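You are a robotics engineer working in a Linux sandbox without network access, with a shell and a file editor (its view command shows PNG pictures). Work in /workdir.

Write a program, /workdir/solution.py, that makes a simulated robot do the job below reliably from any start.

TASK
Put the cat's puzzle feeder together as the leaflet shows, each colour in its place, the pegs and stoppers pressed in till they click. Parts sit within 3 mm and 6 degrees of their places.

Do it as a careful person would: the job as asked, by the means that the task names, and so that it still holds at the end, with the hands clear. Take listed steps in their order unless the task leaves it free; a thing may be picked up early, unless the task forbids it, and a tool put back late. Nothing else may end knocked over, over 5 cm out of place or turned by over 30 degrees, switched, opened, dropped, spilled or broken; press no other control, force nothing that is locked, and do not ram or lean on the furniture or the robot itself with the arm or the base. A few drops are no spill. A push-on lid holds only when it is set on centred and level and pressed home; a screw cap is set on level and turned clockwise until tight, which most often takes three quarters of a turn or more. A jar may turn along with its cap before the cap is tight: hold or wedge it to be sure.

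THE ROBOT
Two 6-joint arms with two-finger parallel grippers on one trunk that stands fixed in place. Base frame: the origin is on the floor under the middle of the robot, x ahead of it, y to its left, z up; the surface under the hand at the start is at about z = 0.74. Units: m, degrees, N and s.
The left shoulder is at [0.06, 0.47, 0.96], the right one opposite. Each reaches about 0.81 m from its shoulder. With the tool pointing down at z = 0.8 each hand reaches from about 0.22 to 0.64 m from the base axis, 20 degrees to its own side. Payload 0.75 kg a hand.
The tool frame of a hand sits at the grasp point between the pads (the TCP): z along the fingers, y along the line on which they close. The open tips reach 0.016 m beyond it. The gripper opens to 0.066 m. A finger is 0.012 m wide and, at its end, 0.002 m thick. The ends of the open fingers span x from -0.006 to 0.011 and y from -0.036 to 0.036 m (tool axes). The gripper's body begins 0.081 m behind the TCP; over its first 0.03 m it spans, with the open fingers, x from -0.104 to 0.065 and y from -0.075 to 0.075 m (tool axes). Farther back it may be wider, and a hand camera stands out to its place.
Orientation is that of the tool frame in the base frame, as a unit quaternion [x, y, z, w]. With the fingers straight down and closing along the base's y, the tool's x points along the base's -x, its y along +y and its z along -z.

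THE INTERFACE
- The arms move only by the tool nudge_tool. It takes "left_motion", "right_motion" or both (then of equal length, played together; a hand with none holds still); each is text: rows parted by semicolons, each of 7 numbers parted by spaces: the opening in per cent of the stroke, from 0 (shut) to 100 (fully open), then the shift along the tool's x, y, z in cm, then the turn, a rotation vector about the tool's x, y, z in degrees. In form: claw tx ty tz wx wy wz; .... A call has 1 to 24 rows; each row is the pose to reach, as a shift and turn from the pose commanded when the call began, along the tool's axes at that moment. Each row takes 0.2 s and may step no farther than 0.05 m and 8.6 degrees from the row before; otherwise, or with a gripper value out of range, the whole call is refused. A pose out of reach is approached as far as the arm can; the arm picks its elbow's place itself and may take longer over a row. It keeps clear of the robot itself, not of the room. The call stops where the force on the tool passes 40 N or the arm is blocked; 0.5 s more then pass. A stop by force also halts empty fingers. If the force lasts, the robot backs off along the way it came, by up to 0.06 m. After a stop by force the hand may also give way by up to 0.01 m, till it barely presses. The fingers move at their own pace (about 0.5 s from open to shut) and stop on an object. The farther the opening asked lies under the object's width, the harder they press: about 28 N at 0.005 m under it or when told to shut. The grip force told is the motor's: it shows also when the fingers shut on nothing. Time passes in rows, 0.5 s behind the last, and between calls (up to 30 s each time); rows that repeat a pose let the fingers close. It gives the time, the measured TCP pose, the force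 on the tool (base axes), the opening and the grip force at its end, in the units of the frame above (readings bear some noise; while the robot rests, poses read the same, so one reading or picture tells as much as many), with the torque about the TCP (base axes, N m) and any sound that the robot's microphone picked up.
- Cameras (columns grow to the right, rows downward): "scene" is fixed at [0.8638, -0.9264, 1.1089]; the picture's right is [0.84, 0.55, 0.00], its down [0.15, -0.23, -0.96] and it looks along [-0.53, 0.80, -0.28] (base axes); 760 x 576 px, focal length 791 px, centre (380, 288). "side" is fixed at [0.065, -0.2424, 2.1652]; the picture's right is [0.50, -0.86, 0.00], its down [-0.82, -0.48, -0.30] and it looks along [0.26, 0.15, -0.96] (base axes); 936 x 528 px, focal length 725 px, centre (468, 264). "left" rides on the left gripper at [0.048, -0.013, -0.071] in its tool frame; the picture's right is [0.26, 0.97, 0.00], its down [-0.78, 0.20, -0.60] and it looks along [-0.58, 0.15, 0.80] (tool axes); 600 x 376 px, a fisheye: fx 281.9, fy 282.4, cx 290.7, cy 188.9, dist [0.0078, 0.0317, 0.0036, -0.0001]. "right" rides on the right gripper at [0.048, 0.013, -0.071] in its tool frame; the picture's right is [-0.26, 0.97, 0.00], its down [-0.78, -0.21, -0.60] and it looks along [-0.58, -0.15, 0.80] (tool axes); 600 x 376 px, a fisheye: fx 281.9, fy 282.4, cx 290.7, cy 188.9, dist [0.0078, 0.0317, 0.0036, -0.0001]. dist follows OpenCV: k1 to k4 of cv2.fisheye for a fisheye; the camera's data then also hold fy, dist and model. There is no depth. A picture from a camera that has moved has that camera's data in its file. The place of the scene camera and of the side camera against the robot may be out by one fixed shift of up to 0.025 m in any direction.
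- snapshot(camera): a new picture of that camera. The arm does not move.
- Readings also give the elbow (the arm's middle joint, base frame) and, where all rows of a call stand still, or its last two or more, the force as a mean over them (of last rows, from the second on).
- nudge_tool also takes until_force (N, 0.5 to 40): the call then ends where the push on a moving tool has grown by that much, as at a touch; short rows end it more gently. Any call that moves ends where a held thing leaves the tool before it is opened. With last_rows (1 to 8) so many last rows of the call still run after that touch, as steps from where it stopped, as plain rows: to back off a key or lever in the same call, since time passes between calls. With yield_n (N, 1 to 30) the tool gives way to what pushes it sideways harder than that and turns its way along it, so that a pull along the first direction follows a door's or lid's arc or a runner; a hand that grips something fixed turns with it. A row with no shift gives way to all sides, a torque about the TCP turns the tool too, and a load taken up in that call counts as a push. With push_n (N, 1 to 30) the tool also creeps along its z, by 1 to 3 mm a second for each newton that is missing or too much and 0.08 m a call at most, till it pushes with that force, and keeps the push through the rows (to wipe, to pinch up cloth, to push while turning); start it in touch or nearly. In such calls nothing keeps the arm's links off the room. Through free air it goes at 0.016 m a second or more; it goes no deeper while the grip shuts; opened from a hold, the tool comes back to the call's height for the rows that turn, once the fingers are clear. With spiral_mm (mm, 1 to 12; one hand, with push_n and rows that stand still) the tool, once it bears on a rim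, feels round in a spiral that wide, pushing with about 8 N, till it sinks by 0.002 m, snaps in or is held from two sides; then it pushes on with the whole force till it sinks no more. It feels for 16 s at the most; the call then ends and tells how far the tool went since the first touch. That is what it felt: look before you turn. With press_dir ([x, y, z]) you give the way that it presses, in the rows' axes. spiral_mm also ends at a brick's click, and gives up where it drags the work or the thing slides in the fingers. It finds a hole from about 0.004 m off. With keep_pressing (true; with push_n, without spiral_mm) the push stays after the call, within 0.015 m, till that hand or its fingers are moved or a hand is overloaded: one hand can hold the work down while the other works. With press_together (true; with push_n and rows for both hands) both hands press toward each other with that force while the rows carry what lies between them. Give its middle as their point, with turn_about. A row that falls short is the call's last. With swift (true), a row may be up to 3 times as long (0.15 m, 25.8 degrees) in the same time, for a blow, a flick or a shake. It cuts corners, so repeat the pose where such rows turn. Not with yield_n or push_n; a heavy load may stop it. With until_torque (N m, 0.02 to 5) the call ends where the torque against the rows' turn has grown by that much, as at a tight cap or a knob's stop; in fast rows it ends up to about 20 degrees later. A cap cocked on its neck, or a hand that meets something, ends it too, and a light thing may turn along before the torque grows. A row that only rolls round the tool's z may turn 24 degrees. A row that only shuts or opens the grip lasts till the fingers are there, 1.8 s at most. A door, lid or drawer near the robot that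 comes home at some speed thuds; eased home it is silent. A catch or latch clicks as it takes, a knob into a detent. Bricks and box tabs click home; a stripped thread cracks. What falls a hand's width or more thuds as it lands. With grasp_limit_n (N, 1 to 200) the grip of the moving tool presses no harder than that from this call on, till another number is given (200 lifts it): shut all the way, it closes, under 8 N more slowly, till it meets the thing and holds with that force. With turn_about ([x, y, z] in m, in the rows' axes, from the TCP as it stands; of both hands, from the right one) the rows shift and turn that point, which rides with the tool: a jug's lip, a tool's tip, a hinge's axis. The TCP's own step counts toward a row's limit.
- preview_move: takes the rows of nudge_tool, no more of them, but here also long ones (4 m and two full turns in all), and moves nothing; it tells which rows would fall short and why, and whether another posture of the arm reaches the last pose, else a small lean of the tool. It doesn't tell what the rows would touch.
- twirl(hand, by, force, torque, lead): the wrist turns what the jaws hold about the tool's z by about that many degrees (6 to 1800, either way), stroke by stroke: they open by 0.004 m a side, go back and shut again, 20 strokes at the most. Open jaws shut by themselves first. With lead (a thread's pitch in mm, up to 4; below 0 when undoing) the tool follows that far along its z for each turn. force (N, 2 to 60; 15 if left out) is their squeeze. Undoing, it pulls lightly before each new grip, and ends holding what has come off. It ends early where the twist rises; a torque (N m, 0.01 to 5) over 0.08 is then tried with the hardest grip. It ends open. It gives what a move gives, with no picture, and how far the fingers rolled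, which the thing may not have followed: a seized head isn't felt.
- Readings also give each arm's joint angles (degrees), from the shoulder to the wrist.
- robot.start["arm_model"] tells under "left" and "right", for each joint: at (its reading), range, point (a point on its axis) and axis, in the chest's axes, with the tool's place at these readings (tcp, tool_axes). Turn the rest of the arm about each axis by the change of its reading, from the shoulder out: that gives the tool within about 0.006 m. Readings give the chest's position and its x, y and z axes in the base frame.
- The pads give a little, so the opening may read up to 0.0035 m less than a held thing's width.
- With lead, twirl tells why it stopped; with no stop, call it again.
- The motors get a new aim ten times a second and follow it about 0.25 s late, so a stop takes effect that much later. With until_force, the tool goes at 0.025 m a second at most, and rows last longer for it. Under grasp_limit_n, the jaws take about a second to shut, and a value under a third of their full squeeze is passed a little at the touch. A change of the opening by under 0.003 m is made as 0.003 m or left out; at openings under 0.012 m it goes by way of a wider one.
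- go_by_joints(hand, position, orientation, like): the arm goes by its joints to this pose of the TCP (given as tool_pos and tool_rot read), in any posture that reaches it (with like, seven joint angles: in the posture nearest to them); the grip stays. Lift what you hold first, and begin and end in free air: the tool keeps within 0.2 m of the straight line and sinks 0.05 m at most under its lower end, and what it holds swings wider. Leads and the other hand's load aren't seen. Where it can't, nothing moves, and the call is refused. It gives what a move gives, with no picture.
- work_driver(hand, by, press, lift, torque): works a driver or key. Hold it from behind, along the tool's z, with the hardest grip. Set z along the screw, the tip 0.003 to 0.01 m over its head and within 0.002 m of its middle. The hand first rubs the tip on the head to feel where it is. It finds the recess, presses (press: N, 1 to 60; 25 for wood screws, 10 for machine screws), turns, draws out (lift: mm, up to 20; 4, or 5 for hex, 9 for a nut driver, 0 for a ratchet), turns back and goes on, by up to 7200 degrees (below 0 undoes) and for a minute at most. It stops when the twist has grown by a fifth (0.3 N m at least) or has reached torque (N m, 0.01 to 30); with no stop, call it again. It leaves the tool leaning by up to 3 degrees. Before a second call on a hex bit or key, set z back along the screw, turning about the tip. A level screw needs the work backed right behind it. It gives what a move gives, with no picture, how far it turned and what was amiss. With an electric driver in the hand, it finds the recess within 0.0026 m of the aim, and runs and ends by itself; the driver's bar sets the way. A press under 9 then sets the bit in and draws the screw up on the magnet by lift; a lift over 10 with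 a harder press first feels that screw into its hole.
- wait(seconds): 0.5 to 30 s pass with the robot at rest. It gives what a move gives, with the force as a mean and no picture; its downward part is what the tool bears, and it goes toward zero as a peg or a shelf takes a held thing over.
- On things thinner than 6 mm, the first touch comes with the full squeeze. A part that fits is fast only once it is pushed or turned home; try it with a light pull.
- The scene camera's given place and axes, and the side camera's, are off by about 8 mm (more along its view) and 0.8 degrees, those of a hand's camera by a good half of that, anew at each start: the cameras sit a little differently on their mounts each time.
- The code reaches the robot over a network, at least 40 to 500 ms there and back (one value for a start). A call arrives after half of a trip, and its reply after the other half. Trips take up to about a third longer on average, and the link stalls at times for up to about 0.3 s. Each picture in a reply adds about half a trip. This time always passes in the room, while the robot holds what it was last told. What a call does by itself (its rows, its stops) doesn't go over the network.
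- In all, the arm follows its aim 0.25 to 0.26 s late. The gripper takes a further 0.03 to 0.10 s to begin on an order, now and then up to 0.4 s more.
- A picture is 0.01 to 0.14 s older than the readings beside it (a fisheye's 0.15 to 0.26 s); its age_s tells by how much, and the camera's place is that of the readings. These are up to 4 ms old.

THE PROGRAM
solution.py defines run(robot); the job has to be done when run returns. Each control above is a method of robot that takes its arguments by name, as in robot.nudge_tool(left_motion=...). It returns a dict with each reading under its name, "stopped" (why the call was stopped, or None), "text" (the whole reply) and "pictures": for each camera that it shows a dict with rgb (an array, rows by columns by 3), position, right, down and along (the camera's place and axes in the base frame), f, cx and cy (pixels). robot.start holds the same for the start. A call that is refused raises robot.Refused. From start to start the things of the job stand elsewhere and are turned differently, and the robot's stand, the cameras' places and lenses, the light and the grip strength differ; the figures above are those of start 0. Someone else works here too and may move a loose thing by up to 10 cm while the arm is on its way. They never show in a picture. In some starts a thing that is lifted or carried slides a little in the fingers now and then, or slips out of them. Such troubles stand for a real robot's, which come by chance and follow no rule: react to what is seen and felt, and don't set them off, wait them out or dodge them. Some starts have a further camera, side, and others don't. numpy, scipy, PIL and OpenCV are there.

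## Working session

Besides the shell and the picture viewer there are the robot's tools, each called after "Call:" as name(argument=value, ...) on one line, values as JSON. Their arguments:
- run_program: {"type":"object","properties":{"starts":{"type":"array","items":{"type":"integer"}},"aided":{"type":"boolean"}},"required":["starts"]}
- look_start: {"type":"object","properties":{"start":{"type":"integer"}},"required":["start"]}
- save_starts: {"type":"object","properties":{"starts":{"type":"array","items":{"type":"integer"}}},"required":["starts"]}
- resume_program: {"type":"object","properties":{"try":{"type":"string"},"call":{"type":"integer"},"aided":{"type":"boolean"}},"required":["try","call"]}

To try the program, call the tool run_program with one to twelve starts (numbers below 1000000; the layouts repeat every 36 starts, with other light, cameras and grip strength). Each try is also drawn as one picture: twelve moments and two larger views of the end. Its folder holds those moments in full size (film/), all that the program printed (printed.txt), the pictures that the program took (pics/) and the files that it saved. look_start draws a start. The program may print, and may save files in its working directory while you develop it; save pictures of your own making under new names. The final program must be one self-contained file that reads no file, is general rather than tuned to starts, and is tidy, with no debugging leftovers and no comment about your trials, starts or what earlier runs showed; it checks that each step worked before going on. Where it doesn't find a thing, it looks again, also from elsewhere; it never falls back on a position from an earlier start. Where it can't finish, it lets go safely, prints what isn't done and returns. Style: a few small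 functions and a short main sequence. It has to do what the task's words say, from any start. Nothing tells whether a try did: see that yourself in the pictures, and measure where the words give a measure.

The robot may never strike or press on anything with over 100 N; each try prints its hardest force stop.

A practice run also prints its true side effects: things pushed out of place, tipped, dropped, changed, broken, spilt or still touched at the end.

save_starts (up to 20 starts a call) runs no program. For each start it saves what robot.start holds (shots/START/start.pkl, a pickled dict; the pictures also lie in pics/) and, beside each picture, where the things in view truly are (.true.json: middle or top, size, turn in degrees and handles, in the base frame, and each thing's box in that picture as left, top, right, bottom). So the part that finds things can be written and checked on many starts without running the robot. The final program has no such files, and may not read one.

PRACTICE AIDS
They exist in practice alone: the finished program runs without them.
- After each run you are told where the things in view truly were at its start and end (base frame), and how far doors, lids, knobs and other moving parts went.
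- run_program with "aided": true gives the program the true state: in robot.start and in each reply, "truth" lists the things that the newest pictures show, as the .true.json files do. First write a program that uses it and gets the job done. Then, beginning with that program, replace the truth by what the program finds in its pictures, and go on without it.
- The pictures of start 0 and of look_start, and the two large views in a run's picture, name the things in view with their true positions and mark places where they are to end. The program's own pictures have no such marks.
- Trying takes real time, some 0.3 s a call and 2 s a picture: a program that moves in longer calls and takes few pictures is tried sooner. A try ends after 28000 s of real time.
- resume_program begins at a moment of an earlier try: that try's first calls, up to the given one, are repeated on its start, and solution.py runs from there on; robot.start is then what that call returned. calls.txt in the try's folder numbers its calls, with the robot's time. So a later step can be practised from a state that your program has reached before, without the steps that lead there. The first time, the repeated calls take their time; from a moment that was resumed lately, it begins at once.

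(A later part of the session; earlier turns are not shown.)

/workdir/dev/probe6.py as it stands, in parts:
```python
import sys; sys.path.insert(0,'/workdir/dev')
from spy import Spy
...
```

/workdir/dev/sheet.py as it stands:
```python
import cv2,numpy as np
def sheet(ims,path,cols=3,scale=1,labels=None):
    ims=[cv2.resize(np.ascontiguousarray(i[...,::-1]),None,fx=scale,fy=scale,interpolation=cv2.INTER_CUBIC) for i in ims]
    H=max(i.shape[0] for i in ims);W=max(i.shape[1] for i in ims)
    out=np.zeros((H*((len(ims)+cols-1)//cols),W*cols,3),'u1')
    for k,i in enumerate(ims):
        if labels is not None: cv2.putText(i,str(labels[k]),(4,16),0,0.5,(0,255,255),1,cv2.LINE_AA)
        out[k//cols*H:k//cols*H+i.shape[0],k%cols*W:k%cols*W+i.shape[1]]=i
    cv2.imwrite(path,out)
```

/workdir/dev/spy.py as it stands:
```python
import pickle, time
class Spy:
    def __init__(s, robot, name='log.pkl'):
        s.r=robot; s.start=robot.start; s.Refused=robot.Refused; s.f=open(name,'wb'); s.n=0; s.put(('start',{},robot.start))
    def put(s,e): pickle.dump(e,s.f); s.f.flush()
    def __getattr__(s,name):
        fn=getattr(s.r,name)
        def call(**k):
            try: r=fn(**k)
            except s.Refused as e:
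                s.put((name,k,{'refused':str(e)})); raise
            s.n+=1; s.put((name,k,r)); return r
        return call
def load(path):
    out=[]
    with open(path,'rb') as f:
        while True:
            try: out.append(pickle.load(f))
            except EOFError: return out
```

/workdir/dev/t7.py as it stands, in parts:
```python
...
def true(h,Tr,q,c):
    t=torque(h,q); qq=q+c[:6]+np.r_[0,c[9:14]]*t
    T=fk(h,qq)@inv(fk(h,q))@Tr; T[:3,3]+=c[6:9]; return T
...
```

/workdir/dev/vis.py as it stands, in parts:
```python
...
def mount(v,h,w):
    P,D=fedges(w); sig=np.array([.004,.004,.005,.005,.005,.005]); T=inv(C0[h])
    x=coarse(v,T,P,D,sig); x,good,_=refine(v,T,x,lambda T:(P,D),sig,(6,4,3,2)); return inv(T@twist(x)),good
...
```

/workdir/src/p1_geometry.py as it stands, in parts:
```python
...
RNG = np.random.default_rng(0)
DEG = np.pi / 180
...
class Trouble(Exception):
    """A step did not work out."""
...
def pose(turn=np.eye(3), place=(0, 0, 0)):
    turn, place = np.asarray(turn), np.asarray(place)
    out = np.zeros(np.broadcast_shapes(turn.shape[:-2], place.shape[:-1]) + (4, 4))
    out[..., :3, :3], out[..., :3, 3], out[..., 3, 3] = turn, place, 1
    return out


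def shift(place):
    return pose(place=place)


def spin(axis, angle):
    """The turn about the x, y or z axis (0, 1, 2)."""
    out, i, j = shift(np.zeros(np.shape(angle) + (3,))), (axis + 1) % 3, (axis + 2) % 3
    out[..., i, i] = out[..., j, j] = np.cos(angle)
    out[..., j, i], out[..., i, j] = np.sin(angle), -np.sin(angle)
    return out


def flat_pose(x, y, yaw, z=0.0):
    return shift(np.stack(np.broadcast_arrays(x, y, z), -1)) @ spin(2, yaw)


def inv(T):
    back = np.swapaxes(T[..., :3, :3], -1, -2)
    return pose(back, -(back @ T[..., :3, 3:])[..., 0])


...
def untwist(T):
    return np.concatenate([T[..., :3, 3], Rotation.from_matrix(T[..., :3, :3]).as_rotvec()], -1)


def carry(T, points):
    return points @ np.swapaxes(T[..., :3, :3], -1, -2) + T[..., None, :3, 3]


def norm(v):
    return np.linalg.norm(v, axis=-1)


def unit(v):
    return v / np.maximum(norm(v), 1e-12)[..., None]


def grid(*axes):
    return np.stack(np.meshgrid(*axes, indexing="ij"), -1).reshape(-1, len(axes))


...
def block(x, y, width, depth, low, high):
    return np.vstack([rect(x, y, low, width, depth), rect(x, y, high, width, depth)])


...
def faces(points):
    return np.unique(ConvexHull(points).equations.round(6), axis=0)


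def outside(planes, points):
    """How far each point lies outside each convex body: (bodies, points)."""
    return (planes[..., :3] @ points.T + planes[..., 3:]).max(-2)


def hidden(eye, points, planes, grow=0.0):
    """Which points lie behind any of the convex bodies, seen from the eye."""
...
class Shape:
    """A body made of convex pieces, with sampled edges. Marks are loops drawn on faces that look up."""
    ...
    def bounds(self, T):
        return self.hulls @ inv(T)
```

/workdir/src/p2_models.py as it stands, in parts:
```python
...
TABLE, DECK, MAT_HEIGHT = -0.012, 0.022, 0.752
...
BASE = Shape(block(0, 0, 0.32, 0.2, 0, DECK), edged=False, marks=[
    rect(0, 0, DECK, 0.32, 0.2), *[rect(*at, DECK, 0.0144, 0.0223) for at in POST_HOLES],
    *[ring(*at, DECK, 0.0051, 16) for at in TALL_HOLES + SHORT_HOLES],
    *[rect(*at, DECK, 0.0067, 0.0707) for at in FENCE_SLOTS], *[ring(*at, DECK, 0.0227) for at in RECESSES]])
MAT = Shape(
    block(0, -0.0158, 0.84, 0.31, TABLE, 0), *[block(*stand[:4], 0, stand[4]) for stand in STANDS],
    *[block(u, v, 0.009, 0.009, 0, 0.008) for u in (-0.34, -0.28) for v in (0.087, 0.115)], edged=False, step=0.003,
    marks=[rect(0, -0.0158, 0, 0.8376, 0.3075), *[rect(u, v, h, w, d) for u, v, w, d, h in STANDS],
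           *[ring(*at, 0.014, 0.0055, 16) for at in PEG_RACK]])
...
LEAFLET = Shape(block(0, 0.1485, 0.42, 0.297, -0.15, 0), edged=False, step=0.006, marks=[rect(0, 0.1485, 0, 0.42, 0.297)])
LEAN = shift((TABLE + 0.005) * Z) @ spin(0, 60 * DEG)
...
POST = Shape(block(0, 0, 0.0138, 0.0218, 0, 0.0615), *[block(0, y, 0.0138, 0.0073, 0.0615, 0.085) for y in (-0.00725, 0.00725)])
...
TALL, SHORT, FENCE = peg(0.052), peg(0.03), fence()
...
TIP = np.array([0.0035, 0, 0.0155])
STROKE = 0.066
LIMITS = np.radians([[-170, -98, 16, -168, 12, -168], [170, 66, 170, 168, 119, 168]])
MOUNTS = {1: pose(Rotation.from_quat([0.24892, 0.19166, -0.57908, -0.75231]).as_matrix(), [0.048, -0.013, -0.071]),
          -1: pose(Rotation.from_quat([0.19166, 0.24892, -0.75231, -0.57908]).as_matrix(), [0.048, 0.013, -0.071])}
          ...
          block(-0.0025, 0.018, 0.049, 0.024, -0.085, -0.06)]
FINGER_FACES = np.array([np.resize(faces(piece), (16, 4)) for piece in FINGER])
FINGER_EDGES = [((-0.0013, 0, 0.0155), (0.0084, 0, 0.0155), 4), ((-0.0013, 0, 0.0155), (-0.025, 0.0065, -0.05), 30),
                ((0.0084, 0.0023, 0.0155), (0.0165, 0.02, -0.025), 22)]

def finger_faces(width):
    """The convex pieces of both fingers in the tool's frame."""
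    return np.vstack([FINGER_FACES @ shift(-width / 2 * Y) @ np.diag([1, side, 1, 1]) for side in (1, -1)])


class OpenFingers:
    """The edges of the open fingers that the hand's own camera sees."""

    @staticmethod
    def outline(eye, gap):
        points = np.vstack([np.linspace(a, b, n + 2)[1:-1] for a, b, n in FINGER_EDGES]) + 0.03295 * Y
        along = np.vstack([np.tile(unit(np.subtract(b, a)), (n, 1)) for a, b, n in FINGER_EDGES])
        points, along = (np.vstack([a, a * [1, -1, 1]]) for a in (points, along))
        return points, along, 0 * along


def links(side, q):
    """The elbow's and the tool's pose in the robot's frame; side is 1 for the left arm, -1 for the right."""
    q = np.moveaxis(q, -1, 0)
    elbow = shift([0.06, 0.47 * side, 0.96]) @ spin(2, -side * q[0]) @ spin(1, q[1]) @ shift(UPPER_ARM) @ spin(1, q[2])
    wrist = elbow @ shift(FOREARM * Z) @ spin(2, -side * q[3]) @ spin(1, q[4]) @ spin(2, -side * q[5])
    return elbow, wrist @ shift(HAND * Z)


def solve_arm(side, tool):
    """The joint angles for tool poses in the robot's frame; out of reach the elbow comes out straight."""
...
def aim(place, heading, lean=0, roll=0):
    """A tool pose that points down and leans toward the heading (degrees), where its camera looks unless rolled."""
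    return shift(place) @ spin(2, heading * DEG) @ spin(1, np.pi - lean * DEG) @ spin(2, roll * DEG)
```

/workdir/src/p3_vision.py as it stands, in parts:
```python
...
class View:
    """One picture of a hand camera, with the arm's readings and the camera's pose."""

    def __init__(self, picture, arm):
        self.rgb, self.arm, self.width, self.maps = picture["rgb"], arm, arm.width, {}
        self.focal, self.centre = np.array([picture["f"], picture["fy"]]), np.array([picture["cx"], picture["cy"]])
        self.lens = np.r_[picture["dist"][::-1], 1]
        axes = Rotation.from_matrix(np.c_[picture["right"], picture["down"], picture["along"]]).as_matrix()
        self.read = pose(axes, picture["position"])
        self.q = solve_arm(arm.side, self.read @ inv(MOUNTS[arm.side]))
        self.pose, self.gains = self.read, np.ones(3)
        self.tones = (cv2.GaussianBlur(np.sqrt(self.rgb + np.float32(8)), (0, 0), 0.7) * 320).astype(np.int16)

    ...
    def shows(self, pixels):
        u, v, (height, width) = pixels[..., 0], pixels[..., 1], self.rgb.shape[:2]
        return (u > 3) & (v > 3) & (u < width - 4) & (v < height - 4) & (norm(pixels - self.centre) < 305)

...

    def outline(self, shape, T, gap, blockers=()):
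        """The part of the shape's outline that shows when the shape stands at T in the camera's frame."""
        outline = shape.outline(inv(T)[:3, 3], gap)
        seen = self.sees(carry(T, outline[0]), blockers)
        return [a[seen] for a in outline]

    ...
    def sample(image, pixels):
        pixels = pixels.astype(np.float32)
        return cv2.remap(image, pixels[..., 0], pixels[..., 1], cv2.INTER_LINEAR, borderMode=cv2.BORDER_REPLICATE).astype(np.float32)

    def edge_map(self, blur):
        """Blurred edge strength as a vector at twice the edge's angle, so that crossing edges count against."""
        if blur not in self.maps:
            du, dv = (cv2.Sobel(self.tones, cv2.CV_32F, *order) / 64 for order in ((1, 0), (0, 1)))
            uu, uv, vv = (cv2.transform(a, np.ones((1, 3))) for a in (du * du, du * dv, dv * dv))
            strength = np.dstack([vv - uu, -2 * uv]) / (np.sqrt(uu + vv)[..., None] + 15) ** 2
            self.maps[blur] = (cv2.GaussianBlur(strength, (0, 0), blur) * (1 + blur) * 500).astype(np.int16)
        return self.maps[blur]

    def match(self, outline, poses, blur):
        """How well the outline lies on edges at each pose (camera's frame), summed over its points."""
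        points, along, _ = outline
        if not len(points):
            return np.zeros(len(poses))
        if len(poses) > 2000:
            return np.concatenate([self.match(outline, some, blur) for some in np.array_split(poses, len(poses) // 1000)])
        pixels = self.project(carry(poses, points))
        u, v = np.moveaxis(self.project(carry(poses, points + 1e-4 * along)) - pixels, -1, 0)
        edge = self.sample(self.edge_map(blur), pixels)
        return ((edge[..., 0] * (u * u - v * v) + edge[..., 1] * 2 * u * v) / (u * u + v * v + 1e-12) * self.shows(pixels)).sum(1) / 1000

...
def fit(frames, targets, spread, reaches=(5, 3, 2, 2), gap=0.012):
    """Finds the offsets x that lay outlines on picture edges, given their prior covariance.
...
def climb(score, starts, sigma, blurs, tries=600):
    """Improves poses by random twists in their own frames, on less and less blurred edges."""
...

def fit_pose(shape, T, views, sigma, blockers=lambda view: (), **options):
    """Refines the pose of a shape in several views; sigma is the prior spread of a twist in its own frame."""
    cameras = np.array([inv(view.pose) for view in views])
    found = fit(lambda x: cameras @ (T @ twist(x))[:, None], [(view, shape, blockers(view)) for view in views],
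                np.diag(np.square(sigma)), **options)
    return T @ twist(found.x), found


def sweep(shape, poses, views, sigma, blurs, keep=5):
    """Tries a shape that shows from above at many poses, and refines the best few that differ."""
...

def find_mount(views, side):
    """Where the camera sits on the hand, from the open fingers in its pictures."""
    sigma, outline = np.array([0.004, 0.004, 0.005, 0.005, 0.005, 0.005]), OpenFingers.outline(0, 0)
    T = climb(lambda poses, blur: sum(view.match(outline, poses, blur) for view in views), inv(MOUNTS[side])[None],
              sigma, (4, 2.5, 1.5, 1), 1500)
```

```bash
cd /workdir/src; python - <<'E'
import re
s=open('p3_vision.py').read()
a=s.index('    def __init__(self, picture, arm):'); b=s.index('    def outline(self, shape')
s=s[:a]+'''    def __init__(self, picture, arm, fingers=True):
        self.rgb, self.arm, self.gains, self.maps = picture["rgb"], arm, np.ones(3), {}
        self.focal, self.centre = np.array([picture["f"], picture["fy"]]), np.array([picture["cx"], picture["cy"]])
        self.lens = np.r_[picture["dist"][::-1], 1]
        axes = Rotation.from_matrix(np.c_[picture["right"], picture["down"], picture["along"]]).as_matrix()
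        self.q = solve_arm(arm.side, pose(axes, picture["position"]) @ inv(MOUNTS[arm.side]))
        self.pose = arm.tool(self.q) @ arm.mount
        self.tones = (cv2.GaussianBlur(np.sqrt(self.rgb + np.float32(8)), (0, 0), 0.7) * 320).astype(np.int16)
        self.clear = cv2.circle(np.zeros(self.rgb.shape[:2], np.uint8), self.centre.astype(int), 307, 1, -1)
        for side, corners in product((1, -1) if fingers else (), FINGER_FACETS):
            rim = carry(inv(arm.mount), (corners + arm.width / 2 * Y) * [1, side, 1])
            cv2.fillPoly(self.clear, [self.project(rim).round().astype(np.int32)], 0)
        self.clear = cv2.erode(self.clear, np.ones((7, 7)), borderValue=0)

    def project(self, points):
        """Pixels of points given in the camera's frame."""
        off = np.sqrt(points[..., 0] ** 2 + points[..., 1] ** 2) + 1e-9
        angle = np.minimum(np.arctan2(off, points[..., 2]), 2)
        return points[..., :2] * (angle * np.polyval(self.lens, angle * angle) / off)[..., None] * self.focal + self.centre

    def sees(self, points, blockers=None):
        """Which points (camera's frame) are in the picture and behind neither the fingers nor the blockers."""
        free = self.sample(self.clear, self.project(points)[None])[0] > 0 if len(points) else np.zeros(0, bool)
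        if blockers is not None and len(blockers):
            free[free] = ~hidden(np.zeros(3), points[free], blockers, 0.0007)
        return free

'''+s[b:]
s=s.replace('def outline(self, shape, T, gap, blockers=())','def outline(self, shape, T, gap, blockers=None)').replace('blockers=lambda view: ()','blockers=lambda view: None')
s=s.replace('''            self.maps[blur] = (cv2.GaussianBlur(strength, (0, 0), blur)''','''            self.maps[blur] = (cv2.GaussianBlur(strength * self.clear[..., None], (0, 0), blur)''')
s=s.replace(''' / (u * u + v * v + 1e-12) * self.shows(pixels)).sum(1) / 1000''',''' / (u * u + v * v + 1e-12)).sum(1) / 1000''')
s=s.replace(''', borderMode=cv2.BORDER_REPLICATE)''',')')
a=s.index('def find_mount')
s=s[:a]+'''def find_mount(pictures, arm):
    """Where the camera sits on the hand, from the open fingers in its pictures."""
    views, sigma = [View(picture, arm, False) for picture in pictures], np.array([4, 4, 5, 5, 5, 5]) * 1e-3
    for view in views:
        view.pose = np.eye(4)
    T = climb(lambda poses, blur: sum(view.match(OpenFingers.outline(), poses, blur) for view in views),
              inv(MOUNTS[arm.side])[None], sigma, (4, 2.5, 1.5, 1), 1500)
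    T, found = fit_pose(OpenFingers, T, views, sigma * [1, 1, 1, 0.7, 0.7, 0.7], reaches=(6, 4, 3, 2))
    return inv(T), found.share


'''
open('p3_vision.py','w').write(s)
s=open('p2_models.py').read()
s=s.replace('''FINGER_FACES = np.array([np.resize(faces(piece), (16, 4)) for piece in FINGER])
''','''FINGER_FACETS = [np.linspace(corners, np.roll(corners, -1, 0), 12, axis=1).reshape(-1, 3)
                 for piece in FINGER for corners in piece[ConvexHull(piece).simplices]]
''')
a=s.index('def finger_faces'); b=s.index('class OpenFingers'); s=s[:a]+s[b:]
s=s.replace('def outline(eye, gap):','def outline(*_):')
open('p2_models.py','w').write(s)
E
cat > p4_rig.py <<'E'
# ---------------------------------------------------------------- where the arms, the mat and the base truly are

class Rig:
    """A Kalman filter over each arm's joint and shoulder offsets and the x, y and yaw of the mat and the base."""
    ARM = {1: slice(0, 9), -1: slice(9, 18)}
    SPOT = {MAT: slice(18, 21), BASE: slice(21, 24)}

    def __init__(self):
        self.state = np.r_[np.zeros(18), [0.45, 0, -np.pi / 2] * 2]
        self.spread = np.diag(np.square(([0.04, 0.02, 0.02, 0.08, 0.08, 0.08] + [0.008] * 3) * 2 + [1] * 6))
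        self.known = [BASE]

    def spot(self, shape, state=None):
        """The pose of the mat or the base in the robot's frame."""
        return flat_pose(*(self.state if state is None else state)[..., self.SPOT[shape]].T, MAT_HEIGHT)

    @property
    def base(self):
        return inv(self.spot(MAT)) @ self.spot(BASE)

    def tool(self, side, q, state=None):
        """The true tool pose in the robot's frame at these joint readings."""
        offsets = (self.state if state is None else state)[..., self.ARM[side]]
        return shift(offsets[..., 6:]) @ links(side, q + offsets[..., :6])[1]

    def joints(self, side, tool):
        """The joint readings at which the tool truly stands at this pose."""
        offsets = self.state[self.ARM[side]]
        return solve_arm(side, shift(-offsets[6:]) @ self.spot(MAT) @ tool) - offsets[:6]

    def frames(self, view, shapes, x):
        state = self.state + x
        camera = inv(self.tool(view.arm.side, view.q, state) @ view.arm.mount)
        return np.stack([camera @ self.spot(shape, state) for shape in shapes], 1)

    def loosen(self, part, sigma):
        self.spread[part, part] += np.diag(np.square(sigma))

    def adopt(self, view, shape, T):
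        """Takes in that the shape was found at the pose T in this view."""
        seen, x = inv(T) @ view.pose, np.zeros(24)
        for _ in range(5):
            miss = untwist(seen @ self.frames(view, [shape], x + 1e-6 * np.eye(25, 24, -1))[:, 0])
            slopes = (miss[1:] - miss[0]).T / 1e-6
            gain = self.spread @ slopes.T @ np.linalg.inv(slopes @ self.spread @ slopes.T + np.diag(np.repeat([2e-3, 1e-2], 3) ** 2))
            x = gain @ (slopes @ x - miss[0])
        self.state, self.spread = self.state + x, self.spread - gain @ slopes @ self.spread

    def register(self, view, blockers, reaches=(5, 3, 2, 2)):
        """Fits the mat and the base in the view, sets its pose, and returns those that are not where expected."""
        self.loosen(self.ARM[view.arm.side], [5e-4] * 3 + [1e-3] * 3 + [1e-4] * 3)
        hulls = {BASE: blockers, MAT: np.vstack([blockers, BASE.bounds(self.base)])}
        found = fit(lambda x: self.frames(view, self.known, x),
                    [(view, shape, hulls[shape] @ view.pose) for shape in self.known], self.spread, reaches, 0.016)
        lost = [shape for shape, hits, count in zip(self.known, found.hits, found.counts) if hits < 0.5 * count - 8]
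        if not lost:
            self.state, self.spread = self.state + found.x, (found.spread + found.spread.T) / 2
        view.pose, view.fit = view.arm.tool(view.q) @ view.arm.mount, found
        return lost


E
cat > ../dev/mk.sh <<'E'
cd /workdir; cat src/p*.py > dev/core.py
E
sh ../dev/mk.sh; cat > ../dev/tools.py <<'E'
from core import *
from spy import load
from sheet import sheet
import time, json, glob, sys
np.set_printoptions(linewidth=200,precision=2,suppress=True)
def draw(v,items,scale=1.5,gap=.012):
    im=cv2.resize(v.rgb,None,fx=scale,fy=scale,interpolation=cv2.INTER_CUBIC)
    for shape,T,*col in items:
        C=inv(v.pose)@T
        for u in v.project(carry(C,v.outline(shape,C,gap)[0])):
            cv2.circle(im,tuple(int(x) for x in ((u+.5)*scale-.5)*16),13,col[0] if col else (255,0,255),-1,cv2.LINE_AA,4)
    return im
def truth(st):
    T={}
    for f in glob.glob(f'/workdir/shots/{st%36}/pics/*.true.json'):
        for t in json.load(open(f))['things']: T[(t['name'],tuple(t['centre']))]=t
    return list(T.values())
E
cat > ../dev/u2.py <<'E'
from tools import *
class A:
    def __init__(s,side,rig): s.side=side; s.rig=rig; s.width=.0659; s.mount=MOUNTS[side]
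    def tool(s,q): return inv(s.rig.spot(MAT))@s.rig.tool(s.side,q)
NONE=np.zeros((0,14,4))
def setup(st,verbose=True):
    L=load(f'../runs/006_start{st}/log.pkl'); rig=Rig(); V={}; t0=time.time(); out=''
    for side,n in((1,'left'),(-1,'right')):
        pics=[r['pictures'][n] for m,k,r in L if m=='snapshot' and k['camera']==n]; a=A(side,rig)
        a.mount,sh=find_mount([pics[5],pics[0]],a); out+=' mount %.2f'%sh
        v=View(pics[5],a)
        poses=inv(rig.spot(MAT))@flat_pose(*grid(np.arange(.28,.62,.012),np.arange(-.22,.2,.012),np.arange(0,360,6)*DEG).T,MAT_HEIGHT)
        T,f=sweep(BASE,poses,[v],np.array([.008,.008,.015,.07,.07,.04]),(7,5,3.5,2.5,1.5)); out+=' base %.2f/%d %.1fs'%(f.share,f.hits.sum(),time.time()-t0)
        rig.adopt(v,BASE,T); v.pose=a.tool(v.q)@a.mount; rig.register(v,NONE)
        if side==1:
            b=rig.state[21:24]; poses=inv(rig.spot(MAT))@flat_pose(*grid(b[0]+np.arange(-.12,.12,.008),b[1]+np.arange(-.14,.14,.008),np.arange(-98,-81,2)*DEG).T,MAT_HEIGHT)
            T,f=sweep(MAT,poses,[v],np.array([.005,.005,.001,.003,.003,.015]),(5,3.5,2.5,1.5)); out+=' mat %.2f/%d %.1fs'%(f.share,f.hits.sum(),time.time()-t0)
            rig.adopt(v,MAT,T); rig.known=[BASE,MAT]; v.pose=a.tool(v.q)@a.mount; rig.register(v,NONE)
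        V[side]=[v]
        for p in pics[4::-1]:
            v=View(p,a); lost=rig.register(v,NONE,(10,6,4,3,2)); V[side].append(v); out+=' %d/%d%s'%(v.fit.hits.sum(),v.fit.counts.sum(),'!'*len(lost))
    b=[t for t in truth(st) if 'base' in t['name']][0]
    if verbose: print(st,out,'\n   ',(rig.state[21:23]-b['centre'][:2])*1e3,round(np.degrees(rig.state[23])-b['yaw'],1),np.degrees(rig.state[:6]),np.degrees(rig.state[9:15]),flush=True)
    return rig,V[1]+V[-1]
if __name__=='__main__':
    import pickle
    for st in map(int,sys.argv[1:]):
        rig,V=setup(st)
    sheet([draw(v,[(BASE,rig.base),(MAT,np.eye(4),(0,255,255))],1) for v in V],'../pics/a.png',3)
E
cd ../dev; export OMP_NUM_THREADS=1 OPENBLAS_NUM_THREADS=1; python u2.py 36 37 39 41 51 52 & python u2.py 58 60 64 66 71 56; wait
```

```text
58  mount 0.89 base 0.94/227 0.9s mat 0.86/260 1.3s 334/383 176/218 72/89 129/163 145/168 mount 0.93 base 0.97/361 2.3s 183/604!! 78/270!! 52/197! 49/421!! 168/458!! 
    [-43.6  -20.67] -5.8 [ 5.79  0.02 -0.66  0.2   1.49 -0.6 ] [ 1.64 -1.18  0.7   1.67  0.89  6.95]
36  mount 0.93 base 0.99/375 0.9s mat 0.85/210 1.3s 291/328 186/221 41/69 117/181 163/196 mount 0.96 base 0.98/437 2.4s 454/471 146/187! 175/193 326/341 431/463 
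    [ 8.37 13.62] 1.8 [-1.63  0.01 -0.93 -0.94  0.73 -1.81] [ 2.15  0.23 -0.46 -0.85 -2.48 -4.22]
60  mount 0.94 base 0.99/375 0.9s mat 0.93/208 1.2s 295/310 178/197 56/66 114/140 162/175 mount 0.96 base 0.98/432 2.3s 511/536 206/220 193/212 363/366 429/458 
    [0.32 1.46] -0.0 [ 2.05  0.28 -0.37 -6.16 -1.09 -1.27] [-0.18  0.03  0.13  0.75  0.26  4.46]
37  mount 0.97 base 0.99/363 0.9s mat 0.96/279 1.3s 436/457 241/249 85/93 207/232 210/230 mount 0.96 base 0.99/371 2.4s 496/514 194/201 155/166 275/285 369/378 
    [-2.74 -2.43] -0.2 [-0.02 -0.13 -0.24  0.9  -0.15 -0.23] [-0.55 -0.23 -0.21  1.29  1.41  0.79]
64  mount 0.93 base 0.90/245 0.9s mat 0.80/202 1.3s 213/291 138/187 60/69 86/147 123/136 mount 0.95 base 0.96/485 2.3s 375/419 213/237 199/232 291/308 420/445 
    [ 3.37 12.24] -359.3 [-0.47  0.93 -1.32 -2.52  0.4   1.64] [ 0.67  0.26 -0.53  1.53  1.12 -2.34]
39  mount 0.96 base 0.95/360 0.9s mat 0.82/223 1.3s 338/377 214/232 118/127 175/207 193/266 mount 0.97 base 0.94/392 2.3s 429/443 251/256 143/155 222/242 320/343 
    [-6.03  9.6 ] 1.2 [-1.55 -0.07 -0.03  0.6   2.42  1.28] [ 2.11  0.44 -0.72 -0.95 -0.05  2.84]
66  mount 0.96 base 0.39/195 0.9s mat 0.78/235 1.3s 183/397! 152/367! 71/214!! 61/170! 108/256! mount 0.96 base 0.98/312 2.2s 133/565!! 59/310!! 21/193! 19/85! 30/131! 
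    [-59.73  41.66] -33.2 [ 8.8   3.51 -0.93 -1.7  -8.32 60.43] [10.74  2.19 -1.69  2.61 -8.61 41.26]
41  mount 0.95 base 0.94/275 1.0s mat 0.89/248 1.4s 385/420 245/245 79/81 123/139 164/174 mount 0.97 base 0.98/349 2.4s 555/575 284/293 226/234 357/368 419/437 
    [0.1  0.78] -359.9 [-0.56 -0.1   0.25  1.7  -0.2   2.9 ] [-0.45 -0.16  0.18  1.86 -0.71 -0.7 ]
71  mount 0.94 base 0.96/448 0.9s mat 0.72/247 1.3s 425/483 220/277! 180/238 195/261 280/328 mount 0.96 base 0.97/251 2.4s 364/415 194/238 180/200 197/224 274/287 
    [ 1.89 -6.38] -360.7 [-0.29 -0.35  0.05  2.79 -0.96 -0.68] [-1.54 -0.26  0.16  2.02  0.64 -0.79]
51  mount 0.95 base 0.91/274 0.9s mat 0.84/277 1.3s 390/451 304/324 174/199 163/192 168/197 mount 0.96 base 0.97/299 2.3s 157/532! 112/382!! 38/316!! 42/283!! 97/282! 
    [27.33 25.76] 5.0 [-3.71  0.03 -0.57 -3.35 -0.7   1.68] [-1.72  1.15 -0.63 -0.95  0.57 -6.4 ]
56  mount 0.91 base 0.89/182 1.0s mat 0.92/209 1.3s 191/212 121/127 0/0 66/79 60/81 mount 0.97 base 0.99/414 2.4s 478/496 136/163 121/132 358/375 529/536 
    [-1.3 -9.4] -362.6 [ 2.13  0.27 -0.34  0.26 -1.16  0.81] [-2.54  0.09 -0.25  2.41 -1.81  1.  ]
52  mount 0.95 base 0.99/359 0.9s mat 0.96/282 1.3s 323/348 253/255 78/95 145/174 167/190 mount 0.96 base 0.98/425 2.4s 492/510 190/195 188/196 341/350 453/475 
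    [0.66 7.49] 0.6 [-0.35  0.35 -0.14 -1.83  0.67 -2.68] [ 0.76  0.13 -0.62  1.12 -0.79  3.13]
```

```bash
cd /workdir/src; cat > p4_arm.py <<'E'
# ---------------------------------------------------------------- calibration and motion

class Rig:
    """A Kalman filter over each arm's joint and shoulder offsets against the mat, and the base's x, y and yaw on it."""
    ARM, BOARD = {1: slice(0, 9), -1: slice(9, 18)}, slice(18, 21)

    def __init__(self):
        self.robot = inv(flat_pose(0.45, 0, -np.pi / 2, MAT_HEIGHT))
        self.state = np.zeros(21)
        self.spread = np.diag(np.square([0.08, 0.02, 0.02, 0.08, 0.08, 0.08, 0.03, 0.03, 0.008] * 2 + [0.004, 0.004, 0.02]))

    @property
    def base(self):
        return flat_pose(*self.state[self.BOARD])

    def tool(self, side, q, x=0):
        """The tool's true pose at these joint readings."""
        offsets = (self.state + x)[..., self.ARM[side]]
        return self.robot @ shift(offsets[..., 6:]) @ links(side, q + offsets[..., :6])[1]

    def joints(self, side, tool):
        """The joint readings at which the tool truly stands at this pose."""
        offsets = self.state[self.ARM[side]]
        return solve_arm(side, shift(-offsets[6:]) @ inv(self.robot) @ tool) - offsets[:6]

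    def frames(self, view, x):
        camera = inv(self.tool(view.arm.side, view.q, x) @ view.arm.mount)
        return np.stack([camera, camera @ flat_pose(*(self.state + x)[:, self.BOARD].T)], 1)

    def loosen(self, which, sigma):
        self.spread[which, which] += np.diag(np.square(sigma))

    def adopt(self, view):
        """Takes in the pose that was found for this view."""
        x, noise = np.zeros(21), np.diag(np.repeat([0.003, 0.01], 3) ** 2)
        for _ in range(5):
            miss = untwist(self.frames(view, x + 1e-6 * np.eye(22, 21, -1))[:, 0] @ view.pose)
            slopes = (miss[1:] - miss[0]).T / 1e-6
            gain = self.spread @ slopes.T @ np.linalg.inv(slopes @ self.spread @ slopes.T + noise)
            x = gain @ (slopes @ x - miss[0])
        self.state, self.spread = self.state + x, self.spread - gain @ slopes @ self.spread

    def register(self, view, blockers, reaches=(5, 3, 2, 2)):
        """Fits the mat and the base in the view and sets its pose. Returns which of them are not where expected."""
        self.loosen(self.ARM[view.arm.side], [5e-4] * 3 + [1e-3] * 3 + [1e-4] * 3)
        view.pose = self.tool(view.arm.side, view.q) @ view.arm.mount
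        targets = [(view, MAT, np.vstack([blockers, BASE.bounds(self.base)]) @ view.pose), (view, BASE, blockers @ view.pose)]
        view.fit = found = fit(lambda x: self.frames(view, x), targets, self.spread, reaches, 0.016)
        lost = [shape for shape, hits, count in zip((MAT, BASE), found.hits, found.counts) if hits < 0.45 * count - 12]
        if not lost:
            self.state, self.spread = self.state + found.x, (found.spread + found.spread.T) / 2
            view.pose = self.tool(view.arm.side, view.q) @ view.arm.mount
        return lost


class Arm:
    """One arm. Its joints stick and sag, so each order leads its aim by the lag that is to be expected."""
    STIFFNESS = np.array([43, 265, 227, 10, 37, 10.4])

    def __init__(self, robot, rig, side):
        self.robot, self.rig, self.side, self.name = robot, rig, side, "left" if side > 0 else "right"
        self.mount, self.opening, self.held, self.q = MOUNTS[side], STROKE, None, np.zeros(6)
        self.read(robot.start)
        self.order, self.moved = self.q, np.zeros(6)

    def read(self, reply):
        turn = Rotation.from_quat(reply[self.name + "_tool_rot"]).as_matrix()
        q = solve_arm(self.side, pose(turn, reply[self.name + "_tool_pos"]))
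        self.q, self.moved, self.width, self.reply = q, q - self.q, reply[self.name + "_grip_width"], reply

    def tool(self, q=None):
        return self.rig.tool(self.side, self.q if q is None else q)

    def joints(self, tool):
        return self.rig.joints(self.side, tool)

    def slopes(self, T=np.eye(4)):
        """How the joints shift and turn a frame T that rides on the tool, in the mat's axes."""
        poses = self.tool(self.q + 1e-6 * np.eye(7, 6, -1)) @ T
        return np.c_[poses[1:, :3, 3] - poses[0, :3, 3], untwist(poses[1:] @ inv(poses[0]))[:, 3:]].T / 1e-6

    def send(self, orders, opening=None, **options):
        """Plays joint orders as rows, adding rows where a step is too long."""
        self.opening = self.opening if opening is None else opening
        path = [self.order]
        for order in orders:
            poses = links(self.side, np.linspace(path[-1], order, 9))[1]
            steps = untwist(inv(poses[:-1]) @ poses[1:]) * 8
            rows = 1 + int(max(norm(steps[:, :3]).max() / 0.042, norm(steps[:, 3:]).max() / (7.6 * DEG)))
            path += list(np.linspace(path[-1], order, rows + 1)[1:])
        for part in np.array_split(np.array(path[1:]), 1 + (len(path) - 2) // 20):
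            rows = untwist(inv(links(self.side, self.order)[1]) @ links(self.side, part)[1]) * np.repeat([100, 1 / DEG], 3)
            text = ";".join(" ".join(f"{v:.4f}" for v in (min(100, 100 * self.opening / STROKE), *row)) for row in rows)
            self.order = part[-1]
            self.read(self.robot.nudge_tool(**{self.name + "_motion": text}, **options))

    def lead(self, start, end, lag):
        """The lag of each joint after it has gone from start to end."""
        reach = 0.306 * np.sin(end[1] + 0.2) + 0.3 * np.sin(end[1] + end[2])
        rising, falling = np.radians([[-0.2, reach, -0.15, -0.3, -0.2, -0.5], [0.28, 4 * reach, 0.9, 0.3, 0.4, 0.5]])
        return np.where(abs(end - start) < 0.06 * DEG, lag, np.where(end > start, rising, falling))

    def follow(self, path, opening=None, rest=1):
        """Moves through joint readings."""
        orders, lag = [], self.q - self.order
        for start, end in zip([self.q, *path], path):
            lag = self.lead(start, end, lag)
            orders.append(end - lag)
        self.send(orders + orders[-1:] * rest, opening)

    def step(self, goal, rows=1):
        """A short exact move: a joint that keeps its direction keeps the lag just measured."""
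        lag, way = self.q - self.order, np.sign(goal - self.q)
        turned = way * np.minimum(way * lag, way * self.lead(self.q, goal, lag))
        lag = np.where((way * self.moved > 0.08 * DEG) | (way == 0), lag, turned)
        self.send([*(np.linspace(self.q, goal, rows + 1)[1:] - lag), goal - lag])


E
cat > p5_plan.py <<'E'
# ---------------------------------------------------------------- parts and grasps

@dataclass(eq=False)
class Kind:
    name: str
    shape: Shape
    count: int
    entry: float
    turns: np.ndarray
    grasps: list
    ups: list = field(default_factory=list)
    clicks: bool = False


@dataclass(eq=False)
class Part:
    kind: Kind
    pose: np.ndarray
    goal: object = None
    score: float = 0.0


@dataclass(eq=False)
class Grasp:
    pose: np.ndarray
    width: float
    cost: float


def pinches(points, heading, width, leans, depth, cost=0.0):
    """Grasps that close across the points along a heading in the part's frame, the tips depth past them."""
    return [Grasp(shift(point) @ aim((0, 0, 0), heading - 90, lean) @ shift(depth * Z - TIP), width, cost)
            for point in points for lean in leans]


ROUND, HALF = spin(2, np.arange(0, 360, 15) * DEG), spin(2, np.array([0, np.pi]))
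LEANS = np.arange(-90, 91, 10)
PEG_LEANS = [0, 10, 20, 30, 40, 45, 50, 55, 60, 70, 80, 90, -10, -20, -30, -40, -45, -50, -55, -60, -70, -80, -90]
POSTS = Kind("post", POST, 2, 0.014, HALF,
             pinches([(0, 0, 0.062)], 90, 0.022, LEANS, 0.008) + pinches([(0, 0, 0.05)], 0, 0.014, LEANS, 0.005))
FENCES = Kind("fence", FENCE, 3, 0.012, HALF, pinches([(0, 0, 0.025)], 0, 0.006, LEANS, 0.004))


def gripper(opening):
    """Spheres (x, y, z, radius) that cover the hand, with more room the farther they lie from the tips."""
    tip = np.array([(x, y, 0.0155, 0) for y in (0, 0.0023) for x in (-0.0013, 0.0036, 0.0084)])
    root = np.array([(x, y, -0.05, 0.002) for x, y in ((-0.025, 0.0085), (0, 0.0085), (0.0215, 0.0085),
                                                       (-0.025, 0.0185), (0, 0.027), (0.0215, 0.031))])
    finger = np.vstack([*(tip + t * (root - tip) for t in np.linspace(0, 1, 12) ** 1.4),
                        grid([-0.015, 0.018], [0.018], [-0.056, -0.074], [0.015])]) + [0, opening / 2, 0, 0]
    return np.vstack([finger, finger * [1, -1, 1, 1], grid([-0.012, 0.012], np.linspace(-0.06, 0.06, 7), [-0.097], [0.02]),
                      grid([-0.089, -0.066, -0.04], [-0.012, 0.012], [-0.1, -0.122], [0.021]),
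                      grid([0.048], [-0.014, 0.014], [-0.083, -0.1], [0.022]), grid([0], [0], [-0.145, -0.2], [0.045])])


def gaps(tools, spheres, hulls):
    """The gap between the spheres, carried by each tool pose, and each convex body: (poses, bodies)."""
    points, radius = carry(tools, spheres[:, :3]).astype(np.float32), spheres[:, 3].astype(np.float32)
    out = np.ones((len(tools), len(hulls)))
    for i in np.flatnonzero((outside(hulls, tools[:, :3, 3] - 0.08 * tools[:, :3, 2]) < 0.2).any(1)):
        out[:, i] = (outside(hulls[i].astype(np.float32), points.reshape(-1, 3)).reshape(len(tools), -1) - radius).min(1)
    return out


def crowding(gap, scale=0.003):
    return np.where(gap.min(-1) > 0, np.exp(-np.maximum(gap, 0) / scale).sum(-1), np.inf)


def strain(q):
    """What joint angles cost: nothing in the middle of their ranges, too much beyond them."""
    room = np.minimum(q - LIMITS[0], LIMITS[1] - q)
    return np.where(room.min(-1) > 0, np.exp(-np.maximum(room, 0) / np.radians([5, 5, 15, 20, 10, 8])).sum(-1), np.inf)


BACK, LIFT, SLACKS = 0.05, 0.045, (0.016, 0.008)


def stances(arm, kind, T, grasps, hulls):
    """For each grasp of a part at T, the best of its like ways: the cost, the tool's pose and the opening."""
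    tools = T @ kind.turns @ np.array([grasp.pose for grasp in grasps])[:, None]
    cost = ((np.arccos(np.clip(-tools[..., 2, 2], -1, 1)) / (70 * DEG)) ** 2 + 4 * tools[..., 2, 1] ** 2
            + np.where((tools[..., 2, 2] < -0.1) & (abs(tools[..., 2, 1]) < 0.65), 0, np.inf))
    ok = np.isfinite(cost)
    q = arm.joints(np.array([tools[ok], tools[ok] @ shift(-BACK * Z), shift(LIFT * Z) @ tools[ok]]))
    cost[ok] += strain(q).max(0) + np.where(abs(q - q[0]).max((0, 2)) < 40 * DEG, 0, np.inf)
    widths = np.array([grasp.width for grasp in grasps])
    crowd, opening = np.full(cost.shape, np.inf), np.zeros(cost.shape)
    for width, (extra, slack) in product(set(widths), enumerate(SLACKS)):
        ok = np.isfinite(cost) & (widths == width)[:, None] & (crowd > 0.5 * extra)
        if ok.any():
            spheres = gripper(min(width + slack, STROKE))
            value = 2 * crowding(gaps(tools[ok], spheres, hulls)) + 0.5 * extra
            opening[ok], crowd[ok] = np.where(value < crowd[ok], width + slack, opening[ok]), np.minimum(value, crowd[ok])
    best = np.arange(len(grasps)), np.argmin(cost + crowd, 1)
    return (cost + crowd)[best], tools[best], np.minimum(opening[best], STROKE)


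E
cat > p6_cell.py <<'E'
# ---------------------------------------------------------------- the work cell

class Cell:
    """The two arms and all that is known about the table."""
    GROUND = Shape(block(0, 0, 3, 3, -0.2, TABLE))
    BENCH = Shape(block(-0.08, 0, 0.5, 1.6, 0.7, 0.835))

    def __init__(self, robot):
        self.robot, self.rig, self.parts, self.views, self.leaflet = robot, Rig(), [], [], None
        self.arms = [Arm(robot, self.rig, side) for side in (-1, 1)]
        self.oriented = False

    def fixtures(self):
        hulls = [self.GROUND.hulls, MAT.hulls, BASE.bounds(self.rig.base)] if self.oriented else [self.GROUND.hulls]
        return np.vstack(hulls + [LEAFLET.bounds(self.leaflet)] * (self.leaflet is not None))

    def things(self, *but):
        return np.vstack([BASE.hulls[:0]] + [part.kind.shape.bounds(part.pose) for part in self.parts if part not in but])

    def obstacles(self, *but):
        return np.vstack([self.fixtures(), self.BENCH.bounds(self.rig.robot), self.things(*but)])

    def snap(self, arm):
        return self.robot.snapshot(camera=arm.name)["pictures"][arm.name]

    def look(self, arm, reaches=(5, 3, 2, 2)):
        view = View(self.snap(arm), arm)
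        view.lost = self.rig.register(view, self.things(), reaches)
        return view

    def route(self, arm, start, end):
        """Joint readings from start to end, arched up and drawn in as far as the scene calls for."""
        spheres, hulls = gripper(arm.opening), self.obstacles(arm.held)
        if arm.held:
            spheres = np.vstack([spheres, np.c_[carry(arm.grip, arm.held.kind.shape.points[::8]), 0 * arm.held.kind.shape.length[::8]]])
        t, best = np.linspace(0, 1, 25)[:, None], (-np.inf, None)
        need = np.minimum(0.035, gaps(arm.tool(np.array([start, end])), spheres, hulls).min(1))
        need = np.minimum(0.03, np.minimum(need[0] + 0.1 * t, need[1] + 0.1 * (1 - t)))[:, 0] - 0.004
        for rise, tuck in ((0, 0), (4, 0), (8, 0), (14, 0), (14, 12), (22, 10), (30, 25), (45, 35)):
            arch = np.minimum(1, 6 * np.minimum(t, 1 - t)) * np.radians([0, -rise - tuck / 2, tuck, 0, 0, 0])
            path = start + np.clip(1.2 * t - 0.1 if rise else t, 0, 1) * (end - start) + arch
            room = (gaps(arm.tool(path), spheres, hulls).min(1) - need).min()
            best = max(best, (room, path[[2, 4, 12, 20, 22, 24]] if rise else path[[12, 24]]), key=lambda one: one[0])
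            if room > 0:
                break
        return list(best[1])

    def park(self, arm):
        self.travel(arm, solve_arm(arm.side, aim((0.3, 0.48 * arm.side, 1.03), 0)))

    def travel(self, arm, end, opening=None):
        arm.follow(self.route(arm, arm.q, end), opening, rest=2)

    def use(self, arm):
        """Gets the other arm out of the way."""
        other = self.arms[self.arms[0] is arm]
        if links(other.side, other.q)[1][1, 3] * other.side < 0.44:
            self.park(other)

    def viewpoint(self, arm, target, distance, heading=90):
        """The joint readings and their cost for a clear view of the target, looking toward about that heading."""
        headings, leans = grid(np.arange(0, 360, 15), np.arange(-15, 50, 10)).T
        tools = spin(2, headings * DEG) @ spin(1, np.pi - leans * DEG)
        tools = shift(target) @ tools @ shift(-arm.mount[:3, 3] - distance * unit(np.array([-0.26, 0.04 * arm.side, 1])))
        q = arm.joints(tools)
        cost = strain(q) + ((leans + 10) / 45) ** 2 + (1 - np.cos((headings - heading) * DEG)) + 0.1 * norm(q - arm.q)
        cost += crowding(gaps(tools, gripper(STROKE), self.obstacles()) - 0.025, 0.02)
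        return cost.min(), q[cost.argmin()]

    def look_at(self, target, distance, heading=90, reaches=(5, 3, 2, 2)):
        cost, q, arm = min(((*self.viewpoint(arm, target, distance, heading), arm) for arm in self.arms), key=lambda one: one[0])
        if np.isfinite(cost):
            self.use(arm)
            self.travel(arm, q, STROKE)
            return self.look(arm, reaches)

    def orient(self):
        """Finds each camera's mount, the base and the mat, and with them each arm's first calibration."""
        for arm in self.arms:
            self.use(arm)
            pictures = [self.robot.start["pictures"][arm.name]]
            for x, y, heading in ((0.33, 0.1, -20), (0.28, 0.05, -10), (0.42, 0.12, -15), (0.36, 0.2, -50), (0.3, 0.14, 0)):
                self.travel(arm, solve_arm(arm.side, aim((x, y * arm.side, 1.01), heading * arm.side, -6)), STROKE)
                pictures.append(self.snap(arm))
                arm.mount = find_mount(pictures, arm)[0]
                if self.place_view(View(pictures[-1], arm)):
                    break
            else:
                raise Trouble("the base was not found")

    def place_view(self, view):
        spots = grid(np.arange(0.26, 0.64, 0.012), np.arange(-0.24, 0.2, 0.012), np.arange(0, 360, 6) * DEG)
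        T, found = sweep(BASE, self.rig.robot @ flat_pose(*spots.T, MAT_HEIGHT), [view],
                         np.array([0.008, 0.008, 0.015, 0.07, 0.07, 0.04]), (7, 5, 3.5, 2.5, 1.5))
        if found.share < 0.7 or found.hits.sum() < 170:
            return False
        base = self.rig.base if self.oriented else flat_pose(*planar(T))
        view.pose = base @ inv(T) @ view.pose
        if not self.oriented:
            spots = grid(*(base[:2, 3:] + np.arange(-0.14, 0.141, 0.008)), np.arange(-12, 13, 2) * DEG)
            T, found = sweep(MAT, flat_pose(*spots.T), [view], np.array([5, 5, 1, 3, 3, 15]) * 1e-3, (5, 3.5, 2.5, 1.5))
            if found.share < 0.6 or found.hits.sum() < 120:
                return False
            back = inv(flat_pose(*planar(T)))
            view.pose, self.rig.robot, self.oriented = back @ view.pose, back @ self.rig.robot, True
            self.rig.state[Rig.BOARD] = planar(back @ base)
        self.rig.adopt(view)
        view.lost = self.rig.register(view, self.things(), (8, 5, 3, 2, 2))
        self.views.append(view)
        return True

    def find_leaflet(self):
        spots = grid(np.arange(-0.35, 0.35, 0.015), np.arange(0.13, 0.36, 0.01), np.arange(-30, 31, 3) * DEG)
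        T, found = sweep(LEAFLET, flat_pose(*spots.T) @ LEAN, self.views, np.array([10, 4, 6, 5, 20, 20]) * 1e-3, (5, 3.5, 2.5, 1.5))
        self.leaflet = T
        return found


E
python - <<'E'
s=open('/workdir/src/p1_geometry.py').read()
s=s.replace('''def inv(T):''','''def planar(T):
    return T[0, 3], T[1, 3], np.arctan2(T[1, 0], T[0, 0])


def inv(T):''')
open('/workdir/src/p1_geometry.py','w').write(s)
E
rm p4_rig.py; sh ../dev/mk.sh; cd ../dev; cat > probe7.py <<'E'
import sys,time; sys.path.insert(0,'/workdir/dev')
from spy import Spy
import pickle
def run(robot):
    robot=Spy(robot); cell=Cell(robot); cell.orient(); t=time.time()
    f=cell.find_leaflet(); out='leaflet %.2f %d %s'%(f.share,f.hits.sum(),np.round(cell.leaflet[:3,3],3))
    for u,v in [(-.13,-.12),(-.38,-.12),(-.38,0),(-.38,.13),(-.13,.13),(-.13,0),(.13,0),(.13,.13),(.38,.13),(.38,0),(.38,-.12),(.13,-.12)]:
        w=cell.look_at(np.array([u,v,0]),.28,90,(10,6,4,3,2))
        if w: cell.views.append(w)
    out+=''.join(' %d/%d%s'%(v.fit.hits.sum(),v.fit.counts.sum(),'!'*len(v.lost)) for v in cell.views)
    print(out); save(cell,'survey.pkl')
    a=cell.arms[0]; E=open('exp.txt','w'); np.set_printoptions(linewidth=200,precision=2,suppress=True)
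    for k in range(4):
        T=aim((RNG.uniform(.03,.15),RNG.uniform(-.08,.05),.11),RNG.uniform(100,160),RNG.uniform(10,45)); q=a.joints(T)
        if not np.isfinite(strain(q)): continue
        cell.travel(a,q,.02)
        def rep(tag): print(tag,(a.tool()-T)[:3,3]*1e3,np.degrees(a.q-a.joints(T)),'lag',np.degrees(a.q-a.order),file=E,flush=True)
        rep('travel')
        for dz in (.04,.015,0,0,0,0,0):
            T=shift(-dz*Z)@T; a.step(a.joints(T),2 if dz else 1); rep('step %g'%dz)
        T=shift(.055*Z)@T; a.step(a.joints(T),2); rep('up')
def save(cell,name):
    pickle.dump(dict(state=cell.rig.state,spread=cell.rig.spread,robot=cell.rig.robot,leaflet=cell.leaflet,mounts=[a.mount for a in cell.arms],poses=[v.pose for v in cell.views]),open(name,'wb'))
E
cat > fake.py <<'E'
"Replays a log: returns the logged replies in order."
from spy import load
class Done(Exception): pass
class Replay:
    class Refused(Exception): pass
    def __init__(s,path,strict=True): s.L=load(path); s.start=s.L[0][2]; s.i=0; s.strict=strict
    def __getattr__(s,name):
        def call(**k):
            s.i+=1
            if s.i>=len(s.L): raise Done()
            n,kk,r=s.L[s.i]
            if n!=name: raise Done(f'call {s.i}: {name} instead of {n}')
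            return r
        return call
E
cat > u3.py <<'E'
from tools import *
class R:
    def __init__(s,st):
        s.L=load(f'../runs/006_start{st}/log.pkl'); s.start=s.L[0][2]; s.k={'left':0,'right':0}
    def nudge_tool(s,**k): return s.start
    def snapshot(s,camera):
        P=[r for m,k,r in s.L if m=='snapshot' and k['camera']==camera]; s.k[camera]+=1; return P[-s.k[camera]]
for st in sys.argv[1:]:
    t=time.time(); r=R(st); cell=Cell(r); cell.orient(); f=cell.find_leaflet(); out=''
    for a in cell.arms:
        while r.k[a.name]<6: cell.views.append(cell.look(a,(10,6,4,3,2)))
    print(st,'%.1fs'%(time.time()-t),'leaflet %.2f %d %s'%(f.share,f.hits.sum(),np.round(cell.leaflet[:3,3],3)),''.join(' %d/%d%s'%(v.fit.hits.sum(),v.fit.counts.sum(),'!'*len(v.lost)) for v in cell.views),flush=True)
    print('    ',cell.viewpoint(cell.arms[0],np.array([.13,.13,0]),.28))
E
export OMP_NUM_THREADS=1 OPENBLAS_NUM_THREADS=1; python u3.py 36 37 39 41 51 52 & python u3.py 58 60 64 66 71 56; wait
```

```text
Traceback (most recent call last):
  File "/workdir/dev/u3.py", line 9, in <module>
    t=time.time(); r=R(st); cell=Cell(r); cell.orient(); f=cell.find_leaflet(); out=''
                                          ~~~~~~~~~~~^^
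  File "/workdir/dev/core.py", line 727, in orient
    self.use(arm)
    ~~~~~~~~^^^^^
  File "/workdir/dev/core.py", line 705, in use
    self.park(other)
    ~~~~~~~~~^^^^^^^
  File "/workdir/dev/core.py", line 696, in park
    self.travel(arm, solve_arm(arm.side, aim((0.3, 0.48 * arm.side, 1.03), 0)))
    ~~~~~~~~~~~^^^^^^^^^^^^^^^^^^^^^^^^^^^^^^^^^^^^^^^^^^^^^^^^^^^^^^^^^^^^^^^^
  File "/workdir/dev/core.py", line 699, in travel
    arm.follow(self.route(arm, arm.q, end), opening, rest=2)
               ~~~~~~~~~~^^^^^^^^^^^^^^^^^
  File "/workdir/dev/core.py", line 680, in route
    spheres, hulls = gripper(arm.opening), self.obstacles(arm.held)
                                           ~~~~~~~~~~~~~~^^^^^^^^^^
  File "/workdir/dev/core.py", line 668, in obstacles
    return np.vstack([self.fixtures(), self.BENCH.bounds(self.rig.robot), self.things(*but)])
                      ~~~~~~~~~~~~~^^
  File "/workdir/dev/core.py", line 662, in fixtures
    return np.vstack(hulls + [LEAFLET.bounds(self.leaflet)] * (self.leaflet is not None))
                              ~~~~~~~~~~~~~~^^^^^^^^^^^^^^
  File "/workdir/dev/core.py", line 167, in bounds
    return self.hulls @ inv(T)
                        ~~~^^^
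  File "/workdir/dev/core.py", line 56, in inv
    back = np.swapaxes(T[..., :3, :3], -1, -2)
                       ~^^^^^^^^^^^^^
TypeError: 'NoneType' object is not subscriptable
Traceback (most recent call last):
  File "/workdir/dev/u3.py", line 9, in <module>
    t=time.time(); r=R(st); cell=Cell(r); cell.orient(); f=cell.find_leaflet(); out=''
                                          ~~~~~~~~~~~^^
  File "/workdir/dev/core.py", line 727, in orient
    self.use(arm)
    ~~~~~~~~^^^^^
  File "/workdir/dev/core.py", line 705, in use
    self.park(other)
    ~~~~~~~~~^^^^^^^
  File "/workdir/dev/core.py", line 696, in park
    self.travel(arm, solve_arm(arm.side, aim((0.3, 0.48 * arm.side, 1.03), 0)))
    ~~~~~~~~~~~^^^^^^^^^^^^^^^^^^^^^^^^^^^^^^^^^^^^^^^^^^^^^^^^^^^^^^^^^^^^^^^^
  File "/workdir/dev/core.py", line 699, in travel
    arm.follow(self.route(arm, arm.q, end), opening, rest=2)
               ~~~~~~~~~~^^^^^^^^^^^^^^^^^
  File "/workdir/dev/core.py", line 680, in route
    spheres, hulls = gripper(arm.opening), self.obstacles(arm.held)
                                           ~~~~~~~~~~~~~~^^^^^^^^^^
  File "/workdir/dev/core.py", line 668, in obstacles
    return np.vstack([self.fixtures(), self.BENCH.bounds(self.rig.robot), self.things(*but)])
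                      ~~~~~~~~~~~~~^^
  File "/workdir/dev/core.py", line 662, in fixtures
    return np.vstack(hulls + [LEAFLET.bounds(self.leaflet)] * (self.leaflet is not None))
                              ~~~~~~~~~~~~~~^^^^^^^^^^^^^^
  File "/workdir/dev/core.py", line 167, in bounds
    return self.hulls @ inv(T)
                        ~~~^^^
  File "/workdir/dev/core.py", line 56, in inv
    back = np.swapaxes(T[..., :3, :3], -1, -2)
                       ~^^^^^^^^^^^^^
TypeError: 'NoneType' object is not subscriptable
```

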